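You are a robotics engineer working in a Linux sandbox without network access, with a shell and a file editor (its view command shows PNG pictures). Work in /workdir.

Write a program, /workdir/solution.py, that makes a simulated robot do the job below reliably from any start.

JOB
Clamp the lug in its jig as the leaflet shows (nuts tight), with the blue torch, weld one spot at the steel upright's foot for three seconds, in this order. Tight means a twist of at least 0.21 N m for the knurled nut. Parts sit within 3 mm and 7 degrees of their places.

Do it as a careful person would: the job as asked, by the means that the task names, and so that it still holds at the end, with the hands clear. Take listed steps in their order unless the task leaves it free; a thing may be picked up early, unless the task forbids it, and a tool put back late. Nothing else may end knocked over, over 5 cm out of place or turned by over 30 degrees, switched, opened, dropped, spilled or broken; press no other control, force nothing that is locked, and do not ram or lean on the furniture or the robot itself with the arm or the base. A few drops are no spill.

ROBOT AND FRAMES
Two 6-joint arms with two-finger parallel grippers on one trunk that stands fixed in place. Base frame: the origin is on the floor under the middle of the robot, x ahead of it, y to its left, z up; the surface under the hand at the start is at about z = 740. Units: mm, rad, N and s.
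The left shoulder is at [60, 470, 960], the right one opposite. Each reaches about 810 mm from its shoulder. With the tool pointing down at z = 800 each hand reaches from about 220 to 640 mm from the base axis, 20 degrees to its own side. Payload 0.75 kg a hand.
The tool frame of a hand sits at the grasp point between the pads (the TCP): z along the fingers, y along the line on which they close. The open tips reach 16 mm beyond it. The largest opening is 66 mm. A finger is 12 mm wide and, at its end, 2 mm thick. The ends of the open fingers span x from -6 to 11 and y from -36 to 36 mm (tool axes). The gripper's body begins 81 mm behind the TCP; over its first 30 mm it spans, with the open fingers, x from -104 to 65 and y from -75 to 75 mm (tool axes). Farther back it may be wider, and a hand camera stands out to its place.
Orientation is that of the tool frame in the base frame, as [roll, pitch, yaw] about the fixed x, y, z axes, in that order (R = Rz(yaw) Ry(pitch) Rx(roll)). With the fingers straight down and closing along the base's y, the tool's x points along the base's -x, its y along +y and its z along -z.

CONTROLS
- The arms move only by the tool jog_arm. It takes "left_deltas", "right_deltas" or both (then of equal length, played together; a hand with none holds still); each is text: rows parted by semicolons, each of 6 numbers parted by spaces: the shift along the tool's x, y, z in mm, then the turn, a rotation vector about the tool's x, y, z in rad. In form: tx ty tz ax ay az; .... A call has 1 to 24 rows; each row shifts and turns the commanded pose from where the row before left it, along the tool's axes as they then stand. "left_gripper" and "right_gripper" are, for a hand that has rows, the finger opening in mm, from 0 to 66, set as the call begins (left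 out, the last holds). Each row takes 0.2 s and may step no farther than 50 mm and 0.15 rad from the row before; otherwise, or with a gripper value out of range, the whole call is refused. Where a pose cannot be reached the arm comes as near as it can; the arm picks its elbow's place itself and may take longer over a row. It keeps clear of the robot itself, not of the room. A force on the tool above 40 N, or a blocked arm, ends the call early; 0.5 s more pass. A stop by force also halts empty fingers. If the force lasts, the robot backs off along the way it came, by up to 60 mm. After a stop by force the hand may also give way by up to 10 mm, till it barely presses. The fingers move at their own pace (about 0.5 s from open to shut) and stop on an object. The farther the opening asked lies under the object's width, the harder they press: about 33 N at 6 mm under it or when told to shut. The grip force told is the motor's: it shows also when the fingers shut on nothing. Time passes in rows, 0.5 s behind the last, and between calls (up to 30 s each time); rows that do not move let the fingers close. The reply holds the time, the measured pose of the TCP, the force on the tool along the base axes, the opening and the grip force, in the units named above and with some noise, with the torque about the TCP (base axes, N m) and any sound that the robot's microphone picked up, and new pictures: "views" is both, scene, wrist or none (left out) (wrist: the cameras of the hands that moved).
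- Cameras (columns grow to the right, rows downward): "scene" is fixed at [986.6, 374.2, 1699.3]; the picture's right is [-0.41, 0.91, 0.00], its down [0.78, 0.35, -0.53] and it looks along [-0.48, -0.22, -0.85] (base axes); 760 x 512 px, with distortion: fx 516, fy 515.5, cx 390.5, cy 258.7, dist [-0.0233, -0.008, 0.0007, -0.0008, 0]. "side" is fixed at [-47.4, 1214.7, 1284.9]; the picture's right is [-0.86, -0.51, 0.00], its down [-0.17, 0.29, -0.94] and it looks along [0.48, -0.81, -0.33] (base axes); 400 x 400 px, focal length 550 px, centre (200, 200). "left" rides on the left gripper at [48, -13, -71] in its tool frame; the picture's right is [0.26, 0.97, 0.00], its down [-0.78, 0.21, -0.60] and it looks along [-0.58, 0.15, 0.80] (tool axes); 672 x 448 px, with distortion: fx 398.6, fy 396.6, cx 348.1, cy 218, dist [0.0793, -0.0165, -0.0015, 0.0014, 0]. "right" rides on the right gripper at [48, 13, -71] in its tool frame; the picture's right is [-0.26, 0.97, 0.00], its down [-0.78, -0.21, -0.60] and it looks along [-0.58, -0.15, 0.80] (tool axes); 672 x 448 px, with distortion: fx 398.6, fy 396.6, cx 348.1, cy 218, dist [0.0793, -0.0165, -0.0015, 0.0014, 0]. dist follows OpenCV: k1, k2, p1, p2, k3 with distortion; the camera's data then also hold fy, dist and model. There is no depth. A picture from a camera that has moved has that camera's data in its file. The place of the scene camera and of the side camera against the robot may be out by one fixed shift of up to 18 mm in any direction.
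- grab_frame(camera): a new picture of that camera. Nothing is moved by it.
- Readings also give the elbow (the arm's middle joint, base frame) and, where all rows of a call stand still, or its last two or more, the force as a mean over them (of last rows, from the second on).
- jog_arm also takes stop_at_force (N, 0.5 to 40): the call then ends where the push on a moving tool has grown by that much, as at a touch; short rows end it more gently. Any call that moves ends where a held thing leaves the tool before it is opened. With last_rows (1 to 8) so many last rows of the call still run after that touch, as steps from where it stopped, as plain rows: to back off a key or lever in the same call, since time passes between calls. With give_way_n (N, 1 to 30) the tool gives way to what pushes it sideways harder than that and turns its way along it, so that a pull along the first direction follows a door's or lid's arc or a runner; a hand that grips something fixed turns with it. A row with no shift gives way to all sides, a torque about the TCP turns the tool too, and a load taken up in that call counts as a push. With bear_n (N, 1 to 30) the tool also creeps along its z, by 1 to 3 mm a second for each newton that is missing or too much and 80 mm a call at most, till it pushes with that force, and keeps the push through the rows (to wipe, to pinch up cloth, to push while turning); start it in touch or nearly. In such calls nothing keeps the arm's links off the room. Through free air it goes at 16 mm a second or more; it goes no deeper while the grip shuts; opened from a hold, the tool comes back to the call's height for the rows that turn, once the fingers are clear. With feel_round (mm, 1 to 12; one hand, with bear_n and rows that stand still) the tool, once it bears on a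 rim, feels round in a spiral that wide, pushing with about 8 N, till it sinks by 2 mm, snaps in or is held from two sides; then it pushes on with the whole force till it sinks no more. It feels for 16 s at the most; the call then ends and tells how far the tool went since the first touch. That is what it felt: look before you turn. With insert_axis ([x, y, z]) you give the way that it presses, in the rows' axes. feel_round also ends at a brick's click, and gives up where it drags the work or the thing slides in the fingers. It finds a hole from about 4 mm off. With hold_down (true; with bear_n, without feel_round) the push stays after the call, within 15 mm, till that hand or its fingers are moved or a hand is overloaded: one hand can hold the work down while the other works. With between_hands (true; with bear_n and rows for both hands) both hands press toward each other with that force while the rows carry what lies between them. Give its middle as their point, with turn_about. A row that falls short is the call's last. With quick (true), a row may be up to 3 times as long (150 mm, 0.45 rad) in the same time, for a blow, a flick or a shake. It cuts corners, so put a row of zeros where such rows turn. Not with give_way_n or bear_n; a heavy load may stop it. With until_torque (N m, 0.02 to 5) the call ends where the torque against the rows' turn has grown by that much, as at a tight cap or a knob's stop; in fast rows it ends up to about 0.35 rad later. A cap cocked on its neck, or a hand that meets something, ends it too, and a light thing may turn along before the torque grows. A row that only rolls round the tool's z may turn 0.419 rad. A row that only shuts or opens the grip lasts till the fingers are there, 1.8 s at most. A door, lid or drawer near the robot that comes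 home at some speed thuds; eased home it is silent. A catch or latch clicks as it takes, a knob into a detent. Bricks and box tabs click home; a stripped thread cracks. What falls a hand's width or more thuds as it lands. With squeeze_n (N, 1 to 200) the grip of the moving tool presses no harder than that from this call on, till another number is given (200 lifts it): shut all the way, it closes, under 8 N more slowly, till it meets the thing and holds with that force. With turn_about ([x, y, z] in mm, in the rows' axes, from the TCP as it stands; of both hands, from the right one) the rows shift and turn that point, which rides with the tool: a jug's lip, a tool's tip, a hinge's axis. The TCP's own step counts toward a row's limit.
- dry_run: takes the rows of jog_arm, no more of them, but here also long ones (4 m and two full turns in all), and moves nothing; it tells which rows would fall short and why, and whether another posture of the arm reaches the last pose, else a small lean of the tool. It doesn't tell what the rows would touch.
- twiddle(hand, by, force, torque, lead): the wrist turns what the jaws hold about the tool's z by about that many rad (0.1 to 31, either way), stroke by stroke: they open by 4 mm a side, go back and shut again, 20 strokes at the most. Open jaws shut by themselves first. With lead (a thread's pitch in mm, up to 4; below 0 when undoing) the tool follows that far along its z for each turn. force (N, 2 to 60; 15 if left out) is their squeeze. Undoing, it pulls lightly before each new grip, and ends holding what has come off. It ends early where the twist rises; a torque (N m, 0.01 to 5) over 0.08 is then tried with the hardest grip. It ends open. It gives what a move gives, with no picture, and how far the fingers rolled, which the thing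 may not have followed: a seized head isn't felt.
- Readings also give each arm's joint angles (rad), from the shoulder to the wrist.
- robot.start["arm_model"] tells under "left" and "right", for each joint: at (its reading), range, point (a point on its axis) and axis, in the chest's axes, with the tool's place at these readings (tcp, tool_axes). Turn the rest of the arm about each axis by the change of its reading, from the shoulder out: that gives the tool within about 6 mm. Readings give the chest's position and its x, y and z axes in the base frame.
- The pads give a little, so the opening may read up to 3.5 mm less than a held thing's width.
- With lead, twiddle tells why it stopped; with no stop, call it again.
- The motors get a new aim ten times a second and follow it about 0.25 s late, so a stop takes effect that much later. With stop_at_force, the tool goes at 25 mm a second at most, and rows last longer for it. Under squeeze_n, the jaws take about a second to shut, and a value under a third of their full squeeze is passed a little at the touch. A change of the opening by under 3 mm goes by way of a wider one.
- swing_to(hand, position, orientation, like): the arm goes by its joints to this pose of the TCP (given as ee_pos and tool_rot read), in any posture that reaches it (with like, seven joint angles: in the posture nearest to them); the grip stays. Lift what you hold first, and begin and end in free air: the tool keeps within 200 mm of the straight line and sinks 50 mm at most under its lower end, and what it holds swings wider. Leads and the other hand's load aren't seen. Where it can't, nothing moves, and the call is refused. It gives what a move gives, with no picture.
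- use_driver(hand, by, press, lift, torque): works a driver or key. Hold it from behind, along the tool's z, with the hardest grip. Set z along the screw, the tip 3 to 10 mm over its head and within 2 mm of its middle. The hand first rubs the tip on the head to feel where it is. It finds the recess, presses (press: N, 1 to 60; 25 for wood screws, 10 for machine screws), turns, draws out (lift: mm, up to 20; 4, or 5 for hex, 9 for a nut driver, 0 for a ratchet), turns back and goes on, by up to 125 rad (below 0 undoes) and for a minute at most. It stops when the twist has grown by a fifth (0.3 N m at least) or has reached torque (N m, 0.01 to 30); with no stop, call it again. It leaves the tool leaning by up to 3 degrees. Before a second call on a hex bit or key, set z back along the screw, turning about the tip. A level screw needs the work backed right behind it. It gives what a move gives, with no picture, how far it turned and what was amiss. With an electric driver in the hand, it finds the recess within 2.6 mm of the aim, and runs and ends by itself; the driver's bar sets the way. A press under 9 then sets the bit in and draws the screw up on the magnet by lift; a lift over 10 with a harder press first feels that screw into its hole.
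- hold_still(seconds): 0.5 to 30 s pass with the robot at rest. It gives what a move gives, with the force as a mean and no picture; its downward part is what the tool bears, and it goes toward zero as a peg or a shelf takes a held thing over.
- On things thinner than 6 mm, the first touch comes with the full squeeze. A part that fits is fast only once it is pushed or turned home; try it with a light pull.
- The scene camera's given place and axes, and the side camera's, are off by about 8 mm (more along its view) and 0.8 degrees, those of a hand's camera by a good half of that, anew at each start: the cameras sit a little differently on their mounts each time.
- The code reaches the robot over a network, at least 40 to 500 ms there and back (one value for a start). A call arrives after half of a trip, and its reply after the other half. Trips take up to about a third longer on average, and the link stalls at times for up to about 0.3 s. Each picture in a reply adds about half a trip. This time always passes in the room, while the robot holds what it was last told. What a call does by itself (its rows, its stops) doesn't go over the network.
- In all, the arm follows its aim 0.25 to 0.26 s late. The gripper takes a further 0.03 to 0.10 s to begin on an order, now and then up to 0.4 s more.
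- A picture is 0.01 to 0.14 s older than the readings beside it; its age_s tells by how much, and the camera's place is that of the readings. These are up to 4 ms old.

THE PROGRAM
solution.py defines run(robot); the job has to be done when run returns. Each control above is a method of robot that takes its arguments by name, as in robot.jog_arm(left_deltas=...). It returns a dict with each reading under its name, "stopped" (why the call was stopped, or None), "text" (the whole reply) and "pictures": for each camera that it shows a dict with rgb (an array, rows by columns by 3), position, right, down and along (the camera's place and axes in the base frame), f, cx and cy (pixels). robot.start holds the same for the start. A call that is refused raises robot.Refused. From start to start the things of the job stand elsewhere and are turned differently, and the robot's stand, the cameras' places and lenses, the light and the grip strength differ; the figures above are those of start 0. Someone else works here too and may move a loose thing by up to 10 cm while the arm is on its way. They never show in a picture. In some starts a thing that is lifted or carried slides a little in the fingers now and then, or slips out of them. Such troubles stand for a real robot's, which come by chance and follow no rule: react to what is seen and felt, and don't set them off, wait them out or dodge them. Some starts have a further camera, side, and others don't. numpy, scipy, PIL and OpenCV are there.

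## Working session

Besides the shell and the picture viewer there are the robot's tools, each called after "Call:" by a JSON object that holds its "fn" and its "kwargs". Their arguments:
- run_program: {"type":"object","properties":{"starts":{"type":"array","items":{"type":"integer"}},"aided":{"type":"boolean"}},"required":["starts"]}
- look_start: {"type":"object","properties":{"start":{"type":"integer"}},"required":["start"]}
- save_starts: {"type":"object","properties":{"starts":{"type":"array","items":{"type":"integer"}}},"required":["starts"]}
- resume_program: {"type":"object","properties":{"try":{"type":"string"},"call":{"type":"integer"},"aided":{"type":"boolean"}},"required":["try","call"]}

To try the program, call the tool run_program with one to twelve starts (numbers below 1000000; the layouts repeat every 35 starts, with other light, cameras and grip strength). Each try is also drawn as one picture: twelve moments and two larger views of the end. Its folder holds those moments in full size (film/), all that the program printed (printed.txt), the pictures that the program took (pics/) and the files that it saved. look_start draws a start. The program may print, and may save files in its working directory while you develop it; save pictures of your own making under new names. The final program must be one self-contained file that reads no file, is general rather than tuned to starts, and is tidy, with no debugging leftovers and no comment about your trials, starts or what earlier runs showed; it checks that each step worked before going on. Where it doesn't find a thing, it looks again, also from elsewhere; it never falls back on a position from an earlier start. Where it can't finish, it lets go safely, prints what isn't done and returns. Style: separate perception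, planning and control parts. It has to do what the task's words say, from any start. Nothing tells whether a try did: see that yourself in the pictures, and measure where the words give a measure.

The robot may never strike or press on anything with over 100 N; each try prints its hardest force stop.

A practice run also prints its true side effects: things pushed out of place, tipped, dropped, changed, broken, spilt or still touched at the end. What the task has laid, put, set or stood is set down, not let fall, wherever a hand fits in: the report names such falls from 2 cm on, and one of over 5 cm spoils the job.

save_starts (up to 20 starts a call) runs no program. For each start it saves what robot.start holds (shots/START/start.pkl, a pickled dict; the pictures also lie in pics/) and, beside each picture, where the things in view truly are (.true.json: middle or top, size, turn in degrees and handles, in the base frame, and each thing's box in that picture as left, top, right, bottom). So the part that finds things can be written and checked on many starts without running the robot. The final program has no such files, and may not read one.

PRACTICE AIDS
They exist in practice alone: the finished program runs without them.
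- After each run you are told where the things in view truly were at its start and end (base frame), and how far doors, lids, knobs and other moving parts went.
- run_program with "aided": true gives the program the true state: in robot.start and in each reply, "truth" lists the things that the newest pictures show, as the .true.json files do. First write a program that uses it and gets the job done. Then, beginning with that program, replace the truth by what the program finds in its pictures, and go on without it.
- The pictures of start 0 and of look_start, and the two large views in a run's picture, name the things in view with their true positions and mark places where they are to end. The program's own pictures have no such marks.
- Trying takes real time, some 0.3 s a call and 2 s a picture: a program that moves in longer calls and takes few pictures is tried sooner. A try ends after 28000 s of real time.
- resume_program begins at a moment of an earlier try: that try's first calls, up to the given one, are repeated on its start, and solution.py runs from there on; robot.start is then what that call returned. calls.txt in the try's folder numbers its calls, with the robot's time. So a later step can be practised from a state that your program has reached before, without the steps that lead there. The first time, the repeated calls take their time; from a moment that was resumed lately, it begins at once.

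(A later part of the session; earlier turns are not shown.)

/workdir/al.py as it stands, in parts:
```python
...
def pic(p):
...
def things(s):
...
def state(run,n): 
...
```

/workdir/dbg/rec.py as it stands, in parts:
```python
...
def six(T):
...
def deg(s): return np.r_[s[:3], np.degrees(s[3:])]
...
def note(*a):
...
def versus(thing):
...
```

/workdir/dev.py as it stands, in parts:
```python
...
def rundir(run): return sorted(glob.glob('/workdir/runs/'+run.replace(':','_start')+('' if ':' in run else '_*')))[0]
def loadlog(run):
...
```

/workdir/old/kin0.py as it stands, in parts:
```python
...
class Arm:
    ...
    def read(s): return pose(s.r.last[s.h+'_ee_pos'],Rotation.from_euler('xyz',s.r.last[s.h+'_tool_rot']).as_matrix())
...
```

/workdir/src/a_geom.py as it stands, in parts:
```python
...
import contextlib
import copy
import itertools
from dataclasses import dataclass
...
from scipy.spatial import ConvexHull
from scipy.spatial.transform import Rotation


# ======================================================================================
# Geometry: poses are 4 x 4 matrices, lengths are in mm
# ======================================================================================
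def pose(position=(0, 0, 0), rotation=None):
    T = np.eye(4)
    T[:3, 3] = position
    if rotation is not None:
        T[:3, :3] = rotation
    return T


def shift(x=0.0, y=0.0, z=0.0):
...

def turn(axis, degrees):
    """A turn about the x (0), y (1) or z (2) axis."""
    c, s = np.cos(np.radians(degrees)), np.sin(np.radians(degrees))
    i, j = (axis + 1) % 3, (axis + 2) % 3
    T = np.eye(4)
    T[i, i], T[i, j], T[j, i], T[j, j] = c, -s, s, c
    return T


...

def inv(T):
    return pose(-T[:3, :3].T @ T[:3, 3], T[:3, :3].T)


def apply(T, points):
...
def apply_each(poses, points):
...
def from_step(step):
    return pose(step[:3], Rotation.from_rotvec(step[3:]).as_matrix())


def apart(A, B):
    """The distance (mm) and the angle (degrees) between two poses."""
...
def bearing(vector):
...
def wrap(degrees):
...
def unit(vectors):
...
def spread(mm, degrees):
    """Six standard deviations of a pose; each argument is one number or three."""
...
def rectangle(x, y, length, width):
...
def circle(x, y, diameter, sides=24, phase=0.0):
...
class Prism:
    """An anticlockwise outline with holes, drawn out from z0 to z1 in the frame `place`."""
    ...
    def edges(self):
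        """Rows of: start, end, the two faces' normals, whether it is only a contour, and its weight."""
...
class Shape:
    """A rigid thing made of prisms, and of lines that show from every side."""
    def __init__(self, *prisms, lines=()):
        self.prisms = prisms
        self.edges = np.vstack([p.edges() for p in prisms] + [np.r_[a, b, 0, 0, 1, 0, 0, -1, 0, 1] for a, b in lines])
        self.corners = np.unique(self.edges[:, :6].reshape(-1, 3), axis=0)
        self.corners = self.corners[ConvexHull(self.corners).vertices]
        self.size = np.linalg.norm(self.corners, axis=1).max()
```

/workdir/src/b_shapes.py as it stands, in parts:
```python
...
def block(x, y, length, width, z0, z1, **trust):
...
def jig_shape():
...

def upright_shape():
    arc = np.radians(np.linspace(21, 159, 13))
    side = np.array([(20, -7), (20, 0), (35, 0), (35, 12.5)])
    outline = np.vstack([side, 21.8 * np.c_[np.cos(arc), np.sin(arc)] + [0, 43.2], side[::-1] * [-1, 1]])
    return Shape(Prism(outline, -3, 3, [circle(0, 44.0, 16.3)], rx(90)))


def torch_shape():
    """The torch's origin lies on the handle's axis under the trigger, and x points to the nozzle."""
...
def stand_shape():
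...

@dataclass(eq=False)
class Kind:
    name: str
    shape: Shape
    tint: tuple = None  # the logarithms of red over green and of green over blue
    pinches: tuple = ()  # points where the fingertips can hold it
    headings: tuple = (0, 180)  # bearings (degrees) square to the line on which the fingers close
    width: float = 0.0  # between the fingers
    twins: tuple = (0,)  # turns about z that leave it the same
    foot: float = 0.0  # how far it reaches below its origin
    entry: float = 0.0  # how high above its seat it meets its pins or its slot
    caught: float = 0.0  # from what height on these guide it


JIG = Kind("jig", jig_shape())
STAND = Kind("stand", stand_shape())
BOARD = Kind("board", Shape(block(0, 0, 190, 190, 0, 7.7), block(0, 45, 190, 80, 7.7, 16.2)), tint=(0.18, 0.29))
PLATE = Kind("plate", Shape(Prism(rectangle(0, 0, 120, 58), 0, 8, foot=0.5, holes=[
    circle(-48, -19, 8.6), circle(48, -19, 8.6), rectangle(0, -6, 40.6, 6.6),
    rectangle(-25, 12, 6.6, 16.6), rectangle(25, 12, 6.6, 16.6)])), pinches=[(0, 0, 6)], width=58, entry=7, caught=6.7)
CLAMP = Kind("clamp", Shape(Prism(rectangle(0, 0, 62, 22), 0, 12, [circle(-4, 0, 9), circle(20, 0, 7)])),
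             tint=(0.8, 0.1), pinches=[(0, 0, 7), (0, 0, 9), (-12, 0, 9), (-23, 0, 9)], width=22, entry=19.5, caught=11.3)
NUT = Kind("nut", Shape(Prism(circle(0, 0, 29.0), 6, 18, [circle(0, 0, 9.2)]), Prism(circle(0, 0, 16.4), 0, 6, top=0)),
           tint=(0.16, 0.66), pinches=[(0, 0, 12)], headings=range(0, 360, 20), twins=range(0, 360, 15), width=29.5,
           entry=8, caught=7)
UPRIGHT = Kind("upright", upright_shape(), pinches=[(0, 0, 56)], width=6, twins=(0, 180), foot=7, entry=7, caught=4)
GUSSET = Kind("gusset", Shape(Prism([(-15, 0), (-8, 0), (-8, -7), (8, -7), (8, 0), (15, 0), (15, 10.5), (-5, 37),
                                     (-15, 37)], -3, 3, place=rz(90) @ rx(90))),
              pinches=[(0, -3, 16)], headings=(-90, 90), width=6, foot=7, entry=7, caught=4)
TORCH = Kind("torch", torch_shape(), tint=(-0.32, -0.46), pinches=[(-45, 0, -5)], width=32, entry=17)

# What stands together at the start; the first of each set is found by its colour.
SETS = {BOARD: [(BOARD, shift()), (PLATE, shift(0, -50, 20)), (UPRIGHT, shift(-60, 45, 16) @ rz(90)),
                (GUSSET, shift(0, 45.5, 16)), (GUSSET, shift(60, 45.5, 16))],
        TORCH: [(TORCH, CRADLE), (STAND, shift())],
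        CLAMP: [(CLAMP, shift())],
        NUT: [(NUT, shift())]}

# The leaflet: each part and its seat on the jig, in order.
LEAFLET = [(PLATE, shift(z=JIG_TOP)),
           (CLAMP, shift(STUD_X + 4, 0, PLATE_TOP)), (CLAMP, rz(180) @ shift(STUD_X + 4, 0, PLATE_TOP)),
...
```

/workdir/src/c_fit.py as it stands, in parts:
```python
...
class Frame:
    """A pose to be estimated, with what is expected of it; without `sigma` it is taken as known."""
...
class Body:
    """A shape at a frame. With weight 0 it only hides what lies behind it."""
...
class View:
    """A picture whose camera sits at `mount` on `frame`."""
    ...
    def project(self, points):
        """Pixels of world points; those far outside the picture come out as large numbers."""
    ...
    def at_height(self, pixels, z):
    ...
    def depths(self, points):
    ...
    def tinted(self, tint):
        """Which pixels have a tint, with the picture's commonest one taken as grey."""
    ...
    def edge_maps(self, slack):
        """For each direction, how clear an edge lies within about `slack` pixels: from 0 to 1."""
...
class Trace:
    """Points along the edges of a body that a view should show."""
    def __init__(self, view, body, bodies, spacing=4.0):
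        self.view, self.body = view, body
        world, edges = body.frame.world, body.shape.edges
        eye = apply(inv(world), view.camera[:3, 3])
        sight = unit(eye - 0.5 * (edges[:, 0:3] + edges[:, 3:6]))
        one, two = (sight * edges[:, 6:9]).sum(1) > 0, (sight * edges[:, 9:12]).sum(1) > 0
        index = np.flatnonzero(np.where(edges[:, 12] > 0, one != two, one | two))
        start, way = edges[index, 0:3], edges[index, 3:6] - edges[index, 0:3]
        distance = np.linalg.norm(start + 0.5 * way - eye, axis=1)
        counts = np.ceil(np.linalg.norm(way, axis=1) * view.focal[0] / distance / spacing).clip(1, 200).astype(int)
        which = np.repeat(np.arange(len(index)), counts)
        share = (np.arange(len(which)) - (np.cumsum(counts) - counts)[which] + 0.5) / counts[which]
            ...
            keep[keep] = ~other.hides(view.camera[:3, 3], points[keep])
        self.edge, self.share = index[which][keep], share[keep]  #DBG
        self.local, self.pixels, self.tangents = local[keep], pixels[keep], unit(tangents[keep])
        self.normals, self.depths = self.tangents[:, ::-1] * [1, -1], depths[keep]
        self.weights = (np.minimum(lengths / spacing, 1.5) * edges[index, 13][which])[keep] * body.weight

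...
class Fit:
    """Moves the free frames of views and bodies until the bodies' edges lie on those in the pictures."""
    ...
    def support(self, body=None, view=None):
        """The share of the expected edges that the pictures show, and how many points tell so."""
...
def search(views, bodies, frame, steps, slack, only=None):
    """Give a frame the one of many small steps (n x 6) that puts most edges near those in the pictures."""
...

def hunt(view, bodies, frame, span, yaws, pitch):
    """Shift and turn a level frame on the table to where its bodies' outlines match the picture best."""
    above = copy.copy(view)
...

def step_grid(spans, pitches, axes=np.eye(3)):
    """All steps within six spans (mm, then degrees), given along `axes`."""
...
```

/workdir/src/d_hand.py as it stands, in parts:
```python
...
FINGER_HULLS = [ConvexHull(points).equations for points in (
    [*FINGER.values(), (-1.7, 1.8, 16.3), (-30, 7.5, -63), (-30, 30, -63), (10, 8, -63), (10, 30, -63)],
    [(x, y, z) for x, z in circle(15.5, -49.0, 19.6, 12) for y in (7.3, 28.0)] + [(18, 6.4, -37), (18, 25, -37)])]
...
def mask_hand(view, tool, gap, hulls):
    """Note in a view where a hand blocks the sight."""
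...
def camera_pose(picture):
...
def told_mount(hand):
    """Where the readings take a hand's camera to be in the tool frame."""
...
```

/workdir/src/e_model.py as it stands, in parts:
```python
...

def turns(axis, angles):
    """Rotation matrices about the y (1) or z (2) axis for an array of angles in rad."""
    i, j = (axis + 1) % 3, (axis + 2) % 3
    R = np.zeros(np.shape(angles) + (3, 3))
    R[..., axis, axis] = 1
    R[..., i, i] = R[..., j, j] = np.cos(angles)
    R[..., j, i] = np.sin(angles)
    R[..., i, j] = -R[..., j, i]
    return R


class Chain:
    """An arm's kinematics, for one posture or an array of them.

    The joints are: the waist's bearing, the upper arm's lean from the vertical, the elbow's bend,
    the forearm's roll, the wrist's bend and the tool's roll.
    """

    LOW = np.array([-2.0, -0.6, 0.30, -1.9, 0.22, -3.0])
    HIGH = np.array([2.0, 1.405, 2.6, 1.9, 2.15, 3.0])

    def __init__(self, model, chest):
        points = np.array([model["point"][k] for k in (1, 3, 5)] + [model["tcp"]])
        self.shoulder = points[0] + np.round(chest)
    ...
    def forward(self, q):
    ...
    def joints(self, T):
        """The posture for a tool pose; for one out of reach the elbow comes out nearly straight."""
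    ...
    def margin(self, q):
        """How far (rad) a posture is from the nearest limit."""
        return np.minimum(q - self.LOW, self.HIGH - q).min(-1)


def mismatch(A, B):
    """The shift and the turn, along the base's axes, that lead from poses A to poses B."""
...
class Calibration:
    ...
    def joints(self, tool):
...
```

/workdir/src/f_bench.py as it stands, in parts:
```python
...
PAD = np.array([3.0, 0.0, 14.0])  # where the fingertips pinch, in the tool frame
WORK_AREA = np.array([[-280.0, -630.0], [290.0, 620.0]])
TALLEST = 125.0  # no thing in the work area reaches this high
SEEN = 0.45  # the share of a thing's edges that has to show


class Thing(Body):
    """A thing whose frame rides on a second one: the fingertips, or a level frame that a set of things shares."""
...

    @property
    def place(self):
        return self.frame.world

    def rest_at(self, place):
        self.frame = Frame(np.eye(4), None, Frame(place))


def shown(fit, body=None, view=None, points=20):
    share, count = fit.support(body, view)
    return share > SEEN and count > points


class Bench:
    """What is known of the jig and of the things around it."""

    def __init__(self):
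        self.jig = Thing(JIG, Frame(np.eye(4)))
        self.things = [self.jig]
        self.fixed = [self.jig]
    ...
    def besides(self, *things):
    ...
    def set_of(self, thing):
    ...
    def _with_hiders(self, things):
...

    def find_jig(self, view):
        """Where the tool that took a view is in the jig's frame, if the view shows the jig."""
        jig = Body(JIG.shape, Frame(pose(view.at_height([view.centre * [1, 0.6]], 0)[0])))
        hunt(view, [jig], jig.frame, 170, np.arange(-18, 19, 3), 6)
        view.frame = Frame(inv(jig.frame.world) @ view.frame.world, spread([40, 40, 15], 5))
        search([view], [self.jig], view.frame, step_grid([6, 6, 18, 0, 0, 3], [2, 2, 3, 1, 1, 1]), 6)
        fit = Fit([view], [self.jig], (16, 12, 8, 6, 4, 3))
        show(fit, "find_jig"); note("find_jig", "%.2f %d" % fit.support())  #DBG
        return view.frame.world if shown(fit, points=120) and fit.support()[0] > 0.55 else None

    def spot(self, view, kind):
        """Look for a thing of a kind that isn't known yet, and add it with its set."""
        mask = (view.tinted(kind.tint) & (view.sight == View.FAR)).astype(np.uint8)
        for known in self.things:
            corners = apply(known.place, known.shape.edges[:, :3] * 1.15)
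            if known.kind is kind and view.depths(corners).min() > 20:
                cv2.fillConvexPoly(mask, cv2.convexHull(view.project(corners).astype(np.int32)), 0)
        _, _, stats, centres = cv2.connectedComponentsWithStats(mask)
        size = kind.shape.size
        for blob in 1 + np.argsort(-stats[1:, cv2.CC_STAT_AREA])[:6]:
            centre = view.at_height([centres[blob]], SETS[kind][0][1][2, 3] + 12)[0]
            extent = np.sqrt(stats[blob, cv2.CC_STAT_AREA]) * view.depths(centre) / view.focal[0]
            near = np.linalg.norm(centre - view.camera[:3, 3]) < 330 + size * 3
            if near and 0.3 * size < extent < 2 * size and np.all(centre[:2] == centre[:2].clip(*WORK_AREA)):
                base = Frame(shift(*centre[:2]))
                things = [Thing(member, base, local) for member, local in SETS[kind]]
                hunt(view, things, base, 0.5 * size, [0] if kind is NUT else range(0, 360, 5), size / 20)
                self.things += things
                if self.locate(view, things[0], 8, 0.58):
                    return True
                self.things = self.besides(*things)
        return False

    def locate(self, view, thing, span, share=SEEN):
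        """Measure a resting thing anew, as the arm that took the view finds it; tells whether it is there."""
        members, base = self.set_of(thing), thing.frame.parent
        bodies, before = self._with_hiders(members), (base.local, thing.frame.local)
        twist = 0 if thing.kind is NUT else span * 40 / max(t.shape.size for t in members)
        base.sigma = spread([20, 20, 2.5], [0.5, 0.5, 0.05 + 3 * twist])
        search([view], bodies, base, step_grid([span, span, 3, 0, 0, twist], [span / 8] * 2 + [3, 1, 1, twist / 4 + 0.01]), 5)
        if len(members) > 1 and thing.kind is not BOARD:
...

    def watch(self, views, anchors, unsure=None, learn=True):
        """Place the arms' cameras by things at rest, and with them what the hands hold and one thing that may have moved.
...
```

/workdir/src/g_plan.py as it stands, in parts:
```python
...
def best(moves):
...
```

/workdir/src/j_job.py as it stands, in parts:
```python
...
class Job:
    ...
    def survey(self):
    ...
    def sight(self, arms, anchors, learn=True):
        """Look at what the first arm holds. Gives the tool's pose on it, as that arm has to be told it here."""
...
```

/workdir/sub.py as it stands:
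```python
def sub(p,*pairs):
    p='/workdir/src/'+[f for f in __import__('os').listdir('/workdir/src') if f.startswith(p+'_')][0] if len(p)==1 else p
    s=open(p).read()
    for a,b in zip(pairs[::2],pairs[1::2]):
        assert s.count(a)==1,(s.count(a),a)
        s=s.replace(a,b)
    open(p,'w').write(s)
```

```bash
cd /workdir; cp -r src old/src_017; cat > tmp/x.py <<'E'
from sub import sub
def cut(p,a,b,new):
    s=open(p).read(); i=s.index(a); j=s.index(b,i) if b else len(s); open(p,'w').write(s[:i]+new+s[j:])
sub('a','import copy\n','import functools\n','''from scipy.spatial.transform import Rotation

''','''from scipy.spatial.transform import Rotation

CHANCE = np.random.default_rng(0)

''','''    T = np.eye(4)
    T[:3, 3] = position
    if rotation is not None:
        T[:3, :3] = rotation
    return T
''','''    """One pose, or an array of them for an array of positions."""
    T = np.zeros(np.shape(position)[:-1] + (4, 4)) + np.eye(4)
    T[..., :3, 3] = position
    if rotation is not None:
        T[..., :3, :3] = rotation
    return T
''','''    return pose(step[:3], Rotation.from_rotvec(step[3:]).as_matrix())
''','''    step = np.asarray(step, float)
    return pose(step[..., :3], Rotation.from_rotvec(step[..., 3:]).as_matrix())
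''','''        self.size = np.linalg.norm(self.corners, axis=1).max()
''','''        self.size = np.linalg.norm(self.corners, axis=1).max()
        self.middle = (self.corners.min(0) + self.corners.max(0)) / 2
        self.radius = np.linalg.norm(self.corners - self.middle, axis=1).max()

    def resting(self, attitude):
        """The pose with this attitude in which the shape touches the table, with its middle over the origin."""
        return shift(*-apply(attitude, self.middle)[:2], -apply(attitude, self.corners)[:, 2].min()) @ attitude
''')
cut('src/a_geom.py','def turn(axis','def inv(','''def turns(axis, angles):
    """Rotation matrices about the x (0), y (1) or z (2) axis, for one angle in rad or an array of them."""
    i, j = (axis + 1) % 3, (axis + 2) % 3
    R = np.zeros(np.shape(angles) + (3, 3))
    R[..., axis, axis] = 1
    R[..., i, i] = R[..., j, j] = np.cos(angles)
    R[..., j, i] = np.sin(angles)
    R[..., i, j] = -R[..., j, i]
    return R


def turn(axis, degrees):
    return pose(np.zeros(np.shape(degrees) + (3,)), turns(axis, np.radians(degrees)))


rx, ry, rz = (functools.partial(turn, axis) for axis in range(3))


''')
cut('src/e_model.py','def turns(','class Chain','')
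sub('e','''        """How far (rad) a posture is from the nearest limit."""
        return np.minimum(q - self.LOW, self.HIGH - q).min(-1)
''','''        """How far (rad) a posture is from the nearest limit; the hand's room before the trunk counts as one."""
        x, _, z = np.moveaxis(apply_each(self.forward(q), self.OUTERMOST), -1, 0)
        room = (x - self.TRUNK_X + (z - 850).clip(0, 20)).min(-1)
        return np.minimum(np.minimum(q - self.LOW, self.HIGH - q).min(-1), room / 100)
''','''    HIGH = np.array([2.0, 1.405, 2.6, 1.9, 2.15, 3.0])
''','''    HIGH = np.array([2.0, 1.405, 2.6, 1.9, 2.15, 3.0])
    OUTERMOST = np.array([(0, 75, -81), (0, -75, -81), (65, 0, -81), (-104, 0, -110), (0, 0, -200)], float)
    TRUNK_X = 192.0  # the robot keeps these points of its hands ahead of this
''')
cut('src/b_shapes.py','\n@dataclass(eq=False)','# What stands together','''@dataclass(eq=False)
class Pinch:
    """A way to hold a thing: the fingertips meet along the y axis of a frame, and come from its upper half."""
    frame: np.ndarray
    width: float
    cost: float = 0.0


@dataclass(eq=False)
class Kind:
    name: str
    shape: Shape
    tint: tuple = None  # the logarithms of red over green and of green over blue
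    pinches: tuple = ()
    rests: tuple = (shift(),)  # the attitudes in which it stays on a table, the upright one first
    twins: tuple = (shift(),)  # turns that leave it the same
    entry: float = 0.0  # how high above its seat it meets its pins or its slot
    caught: float = 0.0  # from what height on these guide it
    depth: float = 0.0  # to what height it sinks by itself


JIG = Kind("jig", jig_shape())
STAND = Kind("stand", stand_shape())
BOARD = Kind("board", board_shape(), tint=(0.18, 0.29))
PLATE = Kind("plate", plate_shape(), entry=7, caught=6.7, twins=(shift(), shift(z=8) @ ry(180)),
             pinches=[Pinch(shift(x, 0, 6.5), 58, abs(x) / 30) for x in (0, -25, 25)])
CLAMP = Kind("clamp", Shape(Prism(rectangle(0, 0, 62, 22), 0, 12, [circle(-4, 0, 9), circle(20, 0, 7)])),
             tint=(0.8, 0.1), entry=19.5, caught=11.3, twins=(shift(), shift(z=12) @ rx(180)),
             rests=(shift(), rx(90), ry(90), ry(-90)),
             pinches=[Pinch(shift(x, 0, z), 22, abs(x) / 150) for x, z in ((0, 7), (-12, 9), (-23, 9), (20, 9))]
             + [Pinch(shift(z=7) @ rz(90), 62, 0.6), Pinch(shift(z=6) @ rx(90), 12)])
NUT = Kind("nut", Shape(Prism(circle(0, 0, 29.0), 6, 18, [circle(0, 0, 9.2)]),
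                        Prism(circle(0, 0, 16.4), 0, 6, [circle(0, 0, 9.2)], top=0)),
           tint=(0.16, 0.66), entry=8, caught=7, depth=6, twins=rz(np.arange(0, 360, 15)),
           rests=(shift(), ry(90), ry(180), ry(44)),
           pinches=[Pinch(shift(z=10.5) @ rx(side), 29.5) for side in (0, 180)])
UPRIGHT = Kind("upright", upright_shape(), entry=7, caught=4, twins=(shift(), rz(180)), rests=(shift(), rx(90)),
               pinches=[Pinch(shift(z=56), 6), Pinch(shift(0, 0.9, 48) @ rz(90), 46, 0.5),
                        Pinch(shift(0, 3.6, 46) @ rz(90), 46, 0.6)])
GUSSET = Kind("gusset", gusset_shape(), entry=7, caught=4, rests=(shift(), ry(90), ry(-90), rx(90)),
              pinches=[Pinch(shift(0, -3, 16) @ rz(90), 6)]
              + [Pinch(shift(x, 0, 5), 30, 0.4 + abs(x) / 30) for x in (-3.6, -0.9, 0.9, 3.6)])
TORCH = Kind("torch", torch_shape(), tint=(-0.32, -0.46), entry=17, pinches=[Pinch(shift(-45, 0, -5), 32)])

''')
sub('b','def upright_shape():','''def board_shape():
    return Shape(block(0, 0, 190, 190, 0, 7.7), block(0, 45, 190, 80, 7.7, 16.2),
                 *[block(x, -50, 8, 70, 7.7, 20, top=0.5, foot=0.3) for x in (-35, 35)])


def plate_shape():
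    holes = [circle(x, -19, 8.6) for x in (-48, 48)] + [rectangle(x, 12, 6.6, 16.6) for x in (-25, 25)]
    return Shape(Prism(rectangle(0, 0, 120, 58), 0, 8, holes + [rectangle(0, -6, 40.6, 6.6)], foot=0.5))


def gusset_shape():
    outline = [(-15, 0), (-8, 0), (-8, -7), (8, -7), (8, 0), (15, 0), (15, 10.5), (-5, 37), (-15, 37)]
    return Shape(Prism(outline, -3, 3, place=rz(90) @ rx(90)))


def upright_shape():''')
cut('src/c_fit.py','def hunt(','def step_grid','''SIGHTS = np.array([apply(rz(137.508 * k), (np.sqrt(1 - z * z), 0, z)) for k, z in enumerate(np.linspace(-1, 1, 160))])


@functools.cache
def outline(shape, sight):
    """What a shape shows toward one of the SIGHTS: the starts and the ends of 48 bits of edge, and the edges' length."""
    facing = Rotation.align_vectors([-SIGHTS[sight]], [[0, 0, 1]])[0].as_matrix()
    camera = pose(shape.middle + SIGHTS[sight] * 6 * shape.radius, facing)
    body = Body(shape, Frame(np.eye(4)))
    trace = Trace(View(dict(rgb=np.zeros((140, 140, 3)), f=360, cx=70, cy=70), Frame(camera)), body, [body])
    chosen = np.searchsorted(np.cumsum(trace.weights), (np.arange(48) + 0.5) * trace.weights.sum() / 48)
    return np.vstack([trace.local[chosen], (trace.local + unit(trace.ways))[chosen]]), trace.weights.sum()


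def rate(view, shape, places, slack):
    """For each of many poses, how well a shape's edges lie within `slack` mm of those in the picture."""
    middles = apply_each(places, shape.middle[None])[:, 0]
    eyes = np.einsum("nji,nj->ni", places[:, :3, :3], view.camera[:3, 3] - middles)
    sights, which = np.unique((eyes @ SIGHTS.T).argmax(1), return_inverse=True)
    points, lengths = map(np.array, zip(*[outline(shape, sight) for sight in sights]))
    pixels = view.project(apply_each(places, points[which]).reshape(-1, 3))
    start, end = pixels.reshape(len(places), 2, -1, 2).transpose(1, 3, 0, 2)
    layer = np.round((np.arctan2(*(end - start)[::-1]) / np.pi + 0.5) * view.ANGLES).astype(int) % view.ANGLES
    u, v = (np.round(p).clip(0, size - 1).astype(int) for p, size in zip(start, view.sight.shape[::-1]))
    maps = view.edge_maps(2 * int(np.clip(slack * view.focal[0] / np.median(view.depths(middles)) / 2, 1, 8)))
    return ((maps[layer, v, u] - 0.15) * (view.sight[v, u] == View.FAR)).mean(1) * lengths[which] ** 0.3


def hunt(views, shape, guesses, level=True):
    """Sift many guessed poses of a shape and jiggle the good ones. Gives the best few that differ."""
    def score(places, slack):
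        return sum(np.concatenate([rate(view, shape, part, slack) for part in np.array_split(places, 1 + len(places) // 5000)])
                   for view in views)
    reach = 2.5 + 0.05 * shape.radius
    scores = score(guesses, 2 * reach)
    for count in (200, 80, 40, 25, 16):
        guesses = guesses[np.argsort(-scores)[:4000]]
        middles = apply_each(guesses, shape.middle[None])[:, 0]
        cells = np.round(np.c_[middles / shape.radius, 1.3 * guesses[:, :3, :3].reshape(-1, 9)]).astype(int)
        kept = np.repeat(np.sort(np.unique(cells, axis=0, return_index=True)[1])[:count], 30)
        steps = CHANCE.normal(0, 0.5 * reach, (len(kept), 6)) / np.repeat([1, shape.radius], 3)
        steps[::30], steps[:, 2:5] = 0, steps[:, 2:5] * (not level)
        guesses = pose(middles[kept]) @ from_step(steps) @ pose(-middles[kept]) @ guesses[kept]
        scores = score(guesses, 1.5 * reach).reshape(-1, 30)
        guesses, scores = guesses[30 * np.arange(len(scores)) + scores.argmax(1)], scores.max(1)
        reach *= 0.7
    return guesses[np.argsort(-scores)[:10]]


''')
sub('c','''        steps[::30], steps[:, 2:5] = 0, steps[:, 2:5] * (not level)
''','''        steps[:, 2:5] *= not level
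        steps[::30] = 0
''','''        self.edge, self.share = index[which][keep], share[keep]  #DBG
        self.local, self.pixels, self.tangents = local[keep], pixels[keep], unit(tangents[keep])
''','''        self.edge, self.share = index[which][keep], share[keep]  #DBG
        self.local, self.ways = local[keep], way[which][keep]
        self.pixels, self.tangents = pixels[keep], unit(tangents[keep])
''')
sub('f','''    def rest_at(self, place):
        self.frame = Frame(np.eye(4), None, Frame(place))
''','''    @property
    def middle(self):
        return apply(self.place, self.shape.middle)

    def rest_at(self, place):
        base = pose(apply(place, self.shape.middle))
        self.frame = Frame(inv(base) @ place, None, Frame(base))


def new_set(kind):
    base = Frame(np.eye(4))
    return [Thing(member, base, local) for member, local in SETS[kind]]


def scatter(points, attitudes, blur, count):
    """Random poses: near one of the points, in one of the attitudes, and turned any way about the vertical."""
    places = CHANCE.choice(points, count) + CHANCE.normal(0, 1, (count, 3)) * blur
    return pose(places) @ rz(CHANCE.uniform(0, 360, count)) @ CHANCE.choice(np.array(attitudes), count)
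''','''SEEN = 0.45  # the share of a thing's edges that has to show
''','''SEEN, SURE = 0.45, 0.58  # the share of its edges that a thing has to show where it is expected, and elsewhere
''','''def shown(fit, body=None, view=None, points=20):
    share, count = fit.support(body, view)
    return share > SEEN and count > points
''','''def shown(fit, body=None, view=None, points=15, least=SEEN):
    share, count = fit.support(body, view)
    return share > least and count > points


def evidence(fit):
    share, count = fit.support()
    return (share - 0.4) * count ** 0.5
''')
cut('src/f_bench.py','    def find_jig(','    def watch(','''    def find_jig(self, view):
        """Where the tool that took a view is in the jig's frame, if the view shows the jig."""
        ahead = pose(view.at_height([view.centre * [1, 0.6]], 0)[0])
        place = hunt([view], JIG.shape, ahead @ from_step(step_grid([170, 170, 0, 0, 0, 18], [10, 10, 1, 1, 1, 4.5])))[0]
        view.frame = Frame(inv(place) @ view.frame.world, spread([40, 40, 15], 5))
        search([view], [self.jig], view.frame, step_grid([6, 6, 18, 0, 0, 3], [2, 2, 3, 1, 1, 1]), 6)
        fit = Fit([view], [self.jig], (16, 12, 8, 6, 4, 3))
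        show(fit, "find_jig"); note("find_jig", "%.2f %d" % fit.support())  #DBG
        return view.frame.world if shown(fit, points=120, least=SURE) else None

    def _clues(self, view, kind, height):
        """Places on the table worth a closer look: patches of a kind's colour or, for bare steel, edges."""
        mask = view.tinted(kind.tint) if kind.tint else view.edge_maps(2).max(0) > 0.35
        mask = (mask & (view.sight == View.FAR)).astype(np.uint8)
        for known in self.things:
            corners = apply(known.place, known.shape.corners + 3 * unit(known.shape.corners - known.shape.middle))
            if known.kind is kind and view.depths(corners).min() > 20:
                cv2.fillConvexPoly(mask, cv2.convexHull(view.project(corners).astype(np.int32)), 0)
        if not mask.any():
            return np.zeros((0, 3))
        if kind.tint:
            _, _, stats, centres = cv2.connectedComponentsWithStats(mask)
            points = view.at_height(centres[1:], height)
            extents = np.sqrt(stats[1:, cv2.CC_STAT_AREA]) * view.depths(points) / view.focal[0] / kind.shape.radius
            points = points[(extents > 0.3) & (extents < 2.5)]
        else:
            points = view.at_height(np.argwhere(mask)[:, ::-1], height)
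        near = np.linalg.norm(points - view.camera[:3, 3], axis=1) < 340 + 3 * kind.shape.radius
        return points[near & np.all(points[:, :2] == points[:, :2].clip(*WORK_AREA), 1)] * [1, 1, 0]

    def _choose(self, views, members, places, level):
        """Put a set of things where its first one, at one of the places, fits the views best. Gives that fit."""
        first, base, options = members[0], members[0].frame.parent, []
        rivals = [t for t in self.besides(first) if t.kind is first.kind]
        for place in [*places, None]:
            place = max(options, key=lambda option: option[0])[1] if place is None else place
            if len(members) == 1:
                first.rest_at(place)
                base = first.frame.parent
            base.local = base.expected = place @ inv(first.frame.local)
            base.sigma = spread([20, 20, 3], [0.5, 0.5, 20]) if level else spread(20, 20)
            for view in views[:-1]:
                view.frame = Frame(view.frame.expected, spread(1.5, 0.3))
            fit = Fit(views, self._with_hiders(members), (8, 5, 3))
            options.append((evidence(fit) - 100 * any(np.linalg.norm(t.middle - first.middle) < 12 for t in rivals), place))
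            base.sigma, base.expected = None, base.local
        show(fit, first.kind.name); note("choose", first.kind.name, six(first.place), ["%.2f %d" % fit.support(None, v) for v in views], np.array([o[0] for o in options[:-1]]).round(1), versus(first))  #DBG
        return fit

    def spot(self, view, members, fallen):
        """Look for a set of things, or for one that may lie any way up. Tells whether it was found."""
        kind = members[0].kind
        attitudes = [kind.shape.resting(rest) for rest in kind.rests] if fallen else [SETS[kind][0][1]]
        clues = self._clues(view, kind, apply(attitudes[0], kind.shape.middle)[2] + 5)
        if not len(clues):
            return False
        blur = [0.3 * kind.shape.radius] * 2 + [6 * fallen]
        guesses = scatter(clues + [0, 0, 6 * fallen], attitudes, blur, 8000 if kind.tint else 50000)
        fit = self._choose([view], members, hunt([view], kind.shape, guesses, not fallen), not fallen)
        return shown(fit, members[0]) and shown(fit, least=SURE)

    def examine(self, views, thing):
        """Measure, from several sides, how a thing lies that may be in any attitude. Tells whether it is there."""
        shape = thing.shape
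        attitudes = from_step(CHANCE.normal(0, 0.2, (200, 6)))[:, None] @ np.array(thing.kind.rests)
        guesses = scatter([thing.middle], attitudes.reshape(-1, 4, 4) @ pose(-shape.middle), [4, 4, 7], 15000)
        fit = self._choose(views, [thing], [thing.place, *hunt(views, shape, guesses, False)], False)
        return shown(fit, least=SURE) and all(shown(fit, view=view, points=0) for view in views[-2:])

    def refit_hold(self, views, arm):
        """Find a thing that has slid or turned far in the fingers."""
        steps = step_grid([16, 0, 16, 0, 100, 0], [2, 1, 2, 1, 5, 1])
        guesses = views[arm].frame.world @ pose(PAD) @ from_step(steps) @ pose(-PAD) @ arm.hold
        views = {other: view for other, view in views.items() if other is not arm} | {arm: views[arm]}
        places = hunt(views.values(), arm.held.shape, guesses, False)
        if shown(self._choose(list(views.values()), [arm.held], [arm.held.place, *places], False)):
            arm.hold = inv(views[arm].frame.world) @ arm.held.place

    def locate(self, view, thing, span, least=SEEN):
        """Measure a resting thing anew, as the arm that took the view finds it. Tells whether it is there."""
        members, base = self.set_of(thing), thing.frame.parent
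        bodies, before = self._with_hiders(members), (thing.frame, base.local, thing.frame.local)
        is_round = thing.kind is NUT and abs(thing.place[2, 2]) > 0.95
        twist = 0 if is_round else span * 35 / max(t.shape.radius for t in members)
        base.sigma = spread([20, 20, 2.5], [0.5, 0.5, 0.05 + 3 * twist])
        steps = step_grid([span, span, 3, 0, 0, twist], [span / 8, span / 8, 3, 1, 1, twist / 4 + 0.01])
        search([view], bodies, base, steps, 5)
        if len(members) > 1 and thing.kind is not BOARD:
            thing.frame.sigma = spread([2, 1, 0.3], 0.7)
        fit = Fit([view], bodies, (8, 6, 4, 3))
        base.sigma = thing.frame.sigma = None
        show(fit, thing.kind.name); note("locate", thing.kind.name, six(thing.place), "moved", deg(mismatch(before[1] @ before[2], thing.place)), "%.2f %d" % fit.support(thing), "%.2f %d" % fit.support(), versus(thing))  #DBG
        if thing.kind in (CLAMP, PLATE) and len(members) == 1:  # only their holes tell their ends apart
            fit = self._choose([view], members, [thing.place, thing.place @ rz(180)], True)
        if shown(fit, thing) and shown(fit, least=least):
            return True
        thing.frame, base.local, thing.frame.local = before
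        return False

''')
E
python3 - < tmp/x.py; cat > tmp/surv.py <<'E'
from al import *
import os
def arm_view(job,e):
    h,=e['reply']['pictures']; a=job.arms[h=='right']; p=pic(e['reply']['pictures'][h])
    a.q=a.chain.joints(camera_pose(p)@inv(told_mount(h))); v=View(p,Frame(a.tool),a.mount); mask_hand(v,a.tool,66,FINGER_HULLS); return v
if __name__=='__main__' and os.environ.get('R'):
  show=lambda *a:0; note=lambda *a:0
  for run in os.environ['R'].split():
    L=loadlog(run); n=int(glob.glob(rundir(run)+'/state_*survey.pkl')[0][-15:-11]); job=state(run,n); J=job.jig_at
    tr=things(int(run.split(':')[1])%35); out=[]; t0=time.time(); k=0
    for e in L[1:n+1]:
        if e['name']!='grab_frame' or glob.glob(rundir(run)+'/v%04da_watch*'%e['n']): continue
        v=arm_view(job,e); b=Bench(); k+=1
        if k==1: T0=v.frame.world; T=b.find_jig(v); out.append('jig %s'%(T is not None and '%.1f'%apart(T,T0)[0])); continue
        for kind,name in((TORCH,'blue torch'),(NUT,'knurled nut'),(BOARD,'slotted plate'),(CLAMP,'strap clamp')):
            while b.spot(v,m:=new_set(kind),False) and len(b.things)<14:
                b.things+=m; th=m[kind is BOARD]; t=min([t for t in tr if t['name']==name],key=lambda t:np.linalg.norm((t['centre']-J-th.place[:3,3])[:2]))
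                out.append('%s %.0f/%.0f'%(kind.name,np.linalg.norm((t['centre']-J-th.place[:3,3])[:2]),0 if kind is NUT else wrap(bearing(th.place[:3,0])-t['yaw']+180*(kind is TORCH))))
        out.append('|')
    print(run,*out,'%.0fs'%(time.time()-t0),flush=True)
E
R="017:17 017:3 017:2 017:0 017:14 017:10 016:4 016:12 015:9" python3 - < tmp/surv.py
```

```text
Traceback (most recent call last):
  File "<stdin>", line 14, in <module>
  File "/workdir/src/f_bench.py", line 89, in find_jig
    show(fit, "find_jig"); note("find_jig", "%.2f %d" % fit.support())  #DBG
    ~~~~^^^^^^^^^^^^^^^^^
  File "/workdir/dbg/rec.py", line 43, in show
    cv2.imwrite(f'v{REC.n:04d}{"abc"[i]}_{label}.png', im)
                    ^^^^^
AttributeError: 'NoneType' object has no attribute 'n'
```

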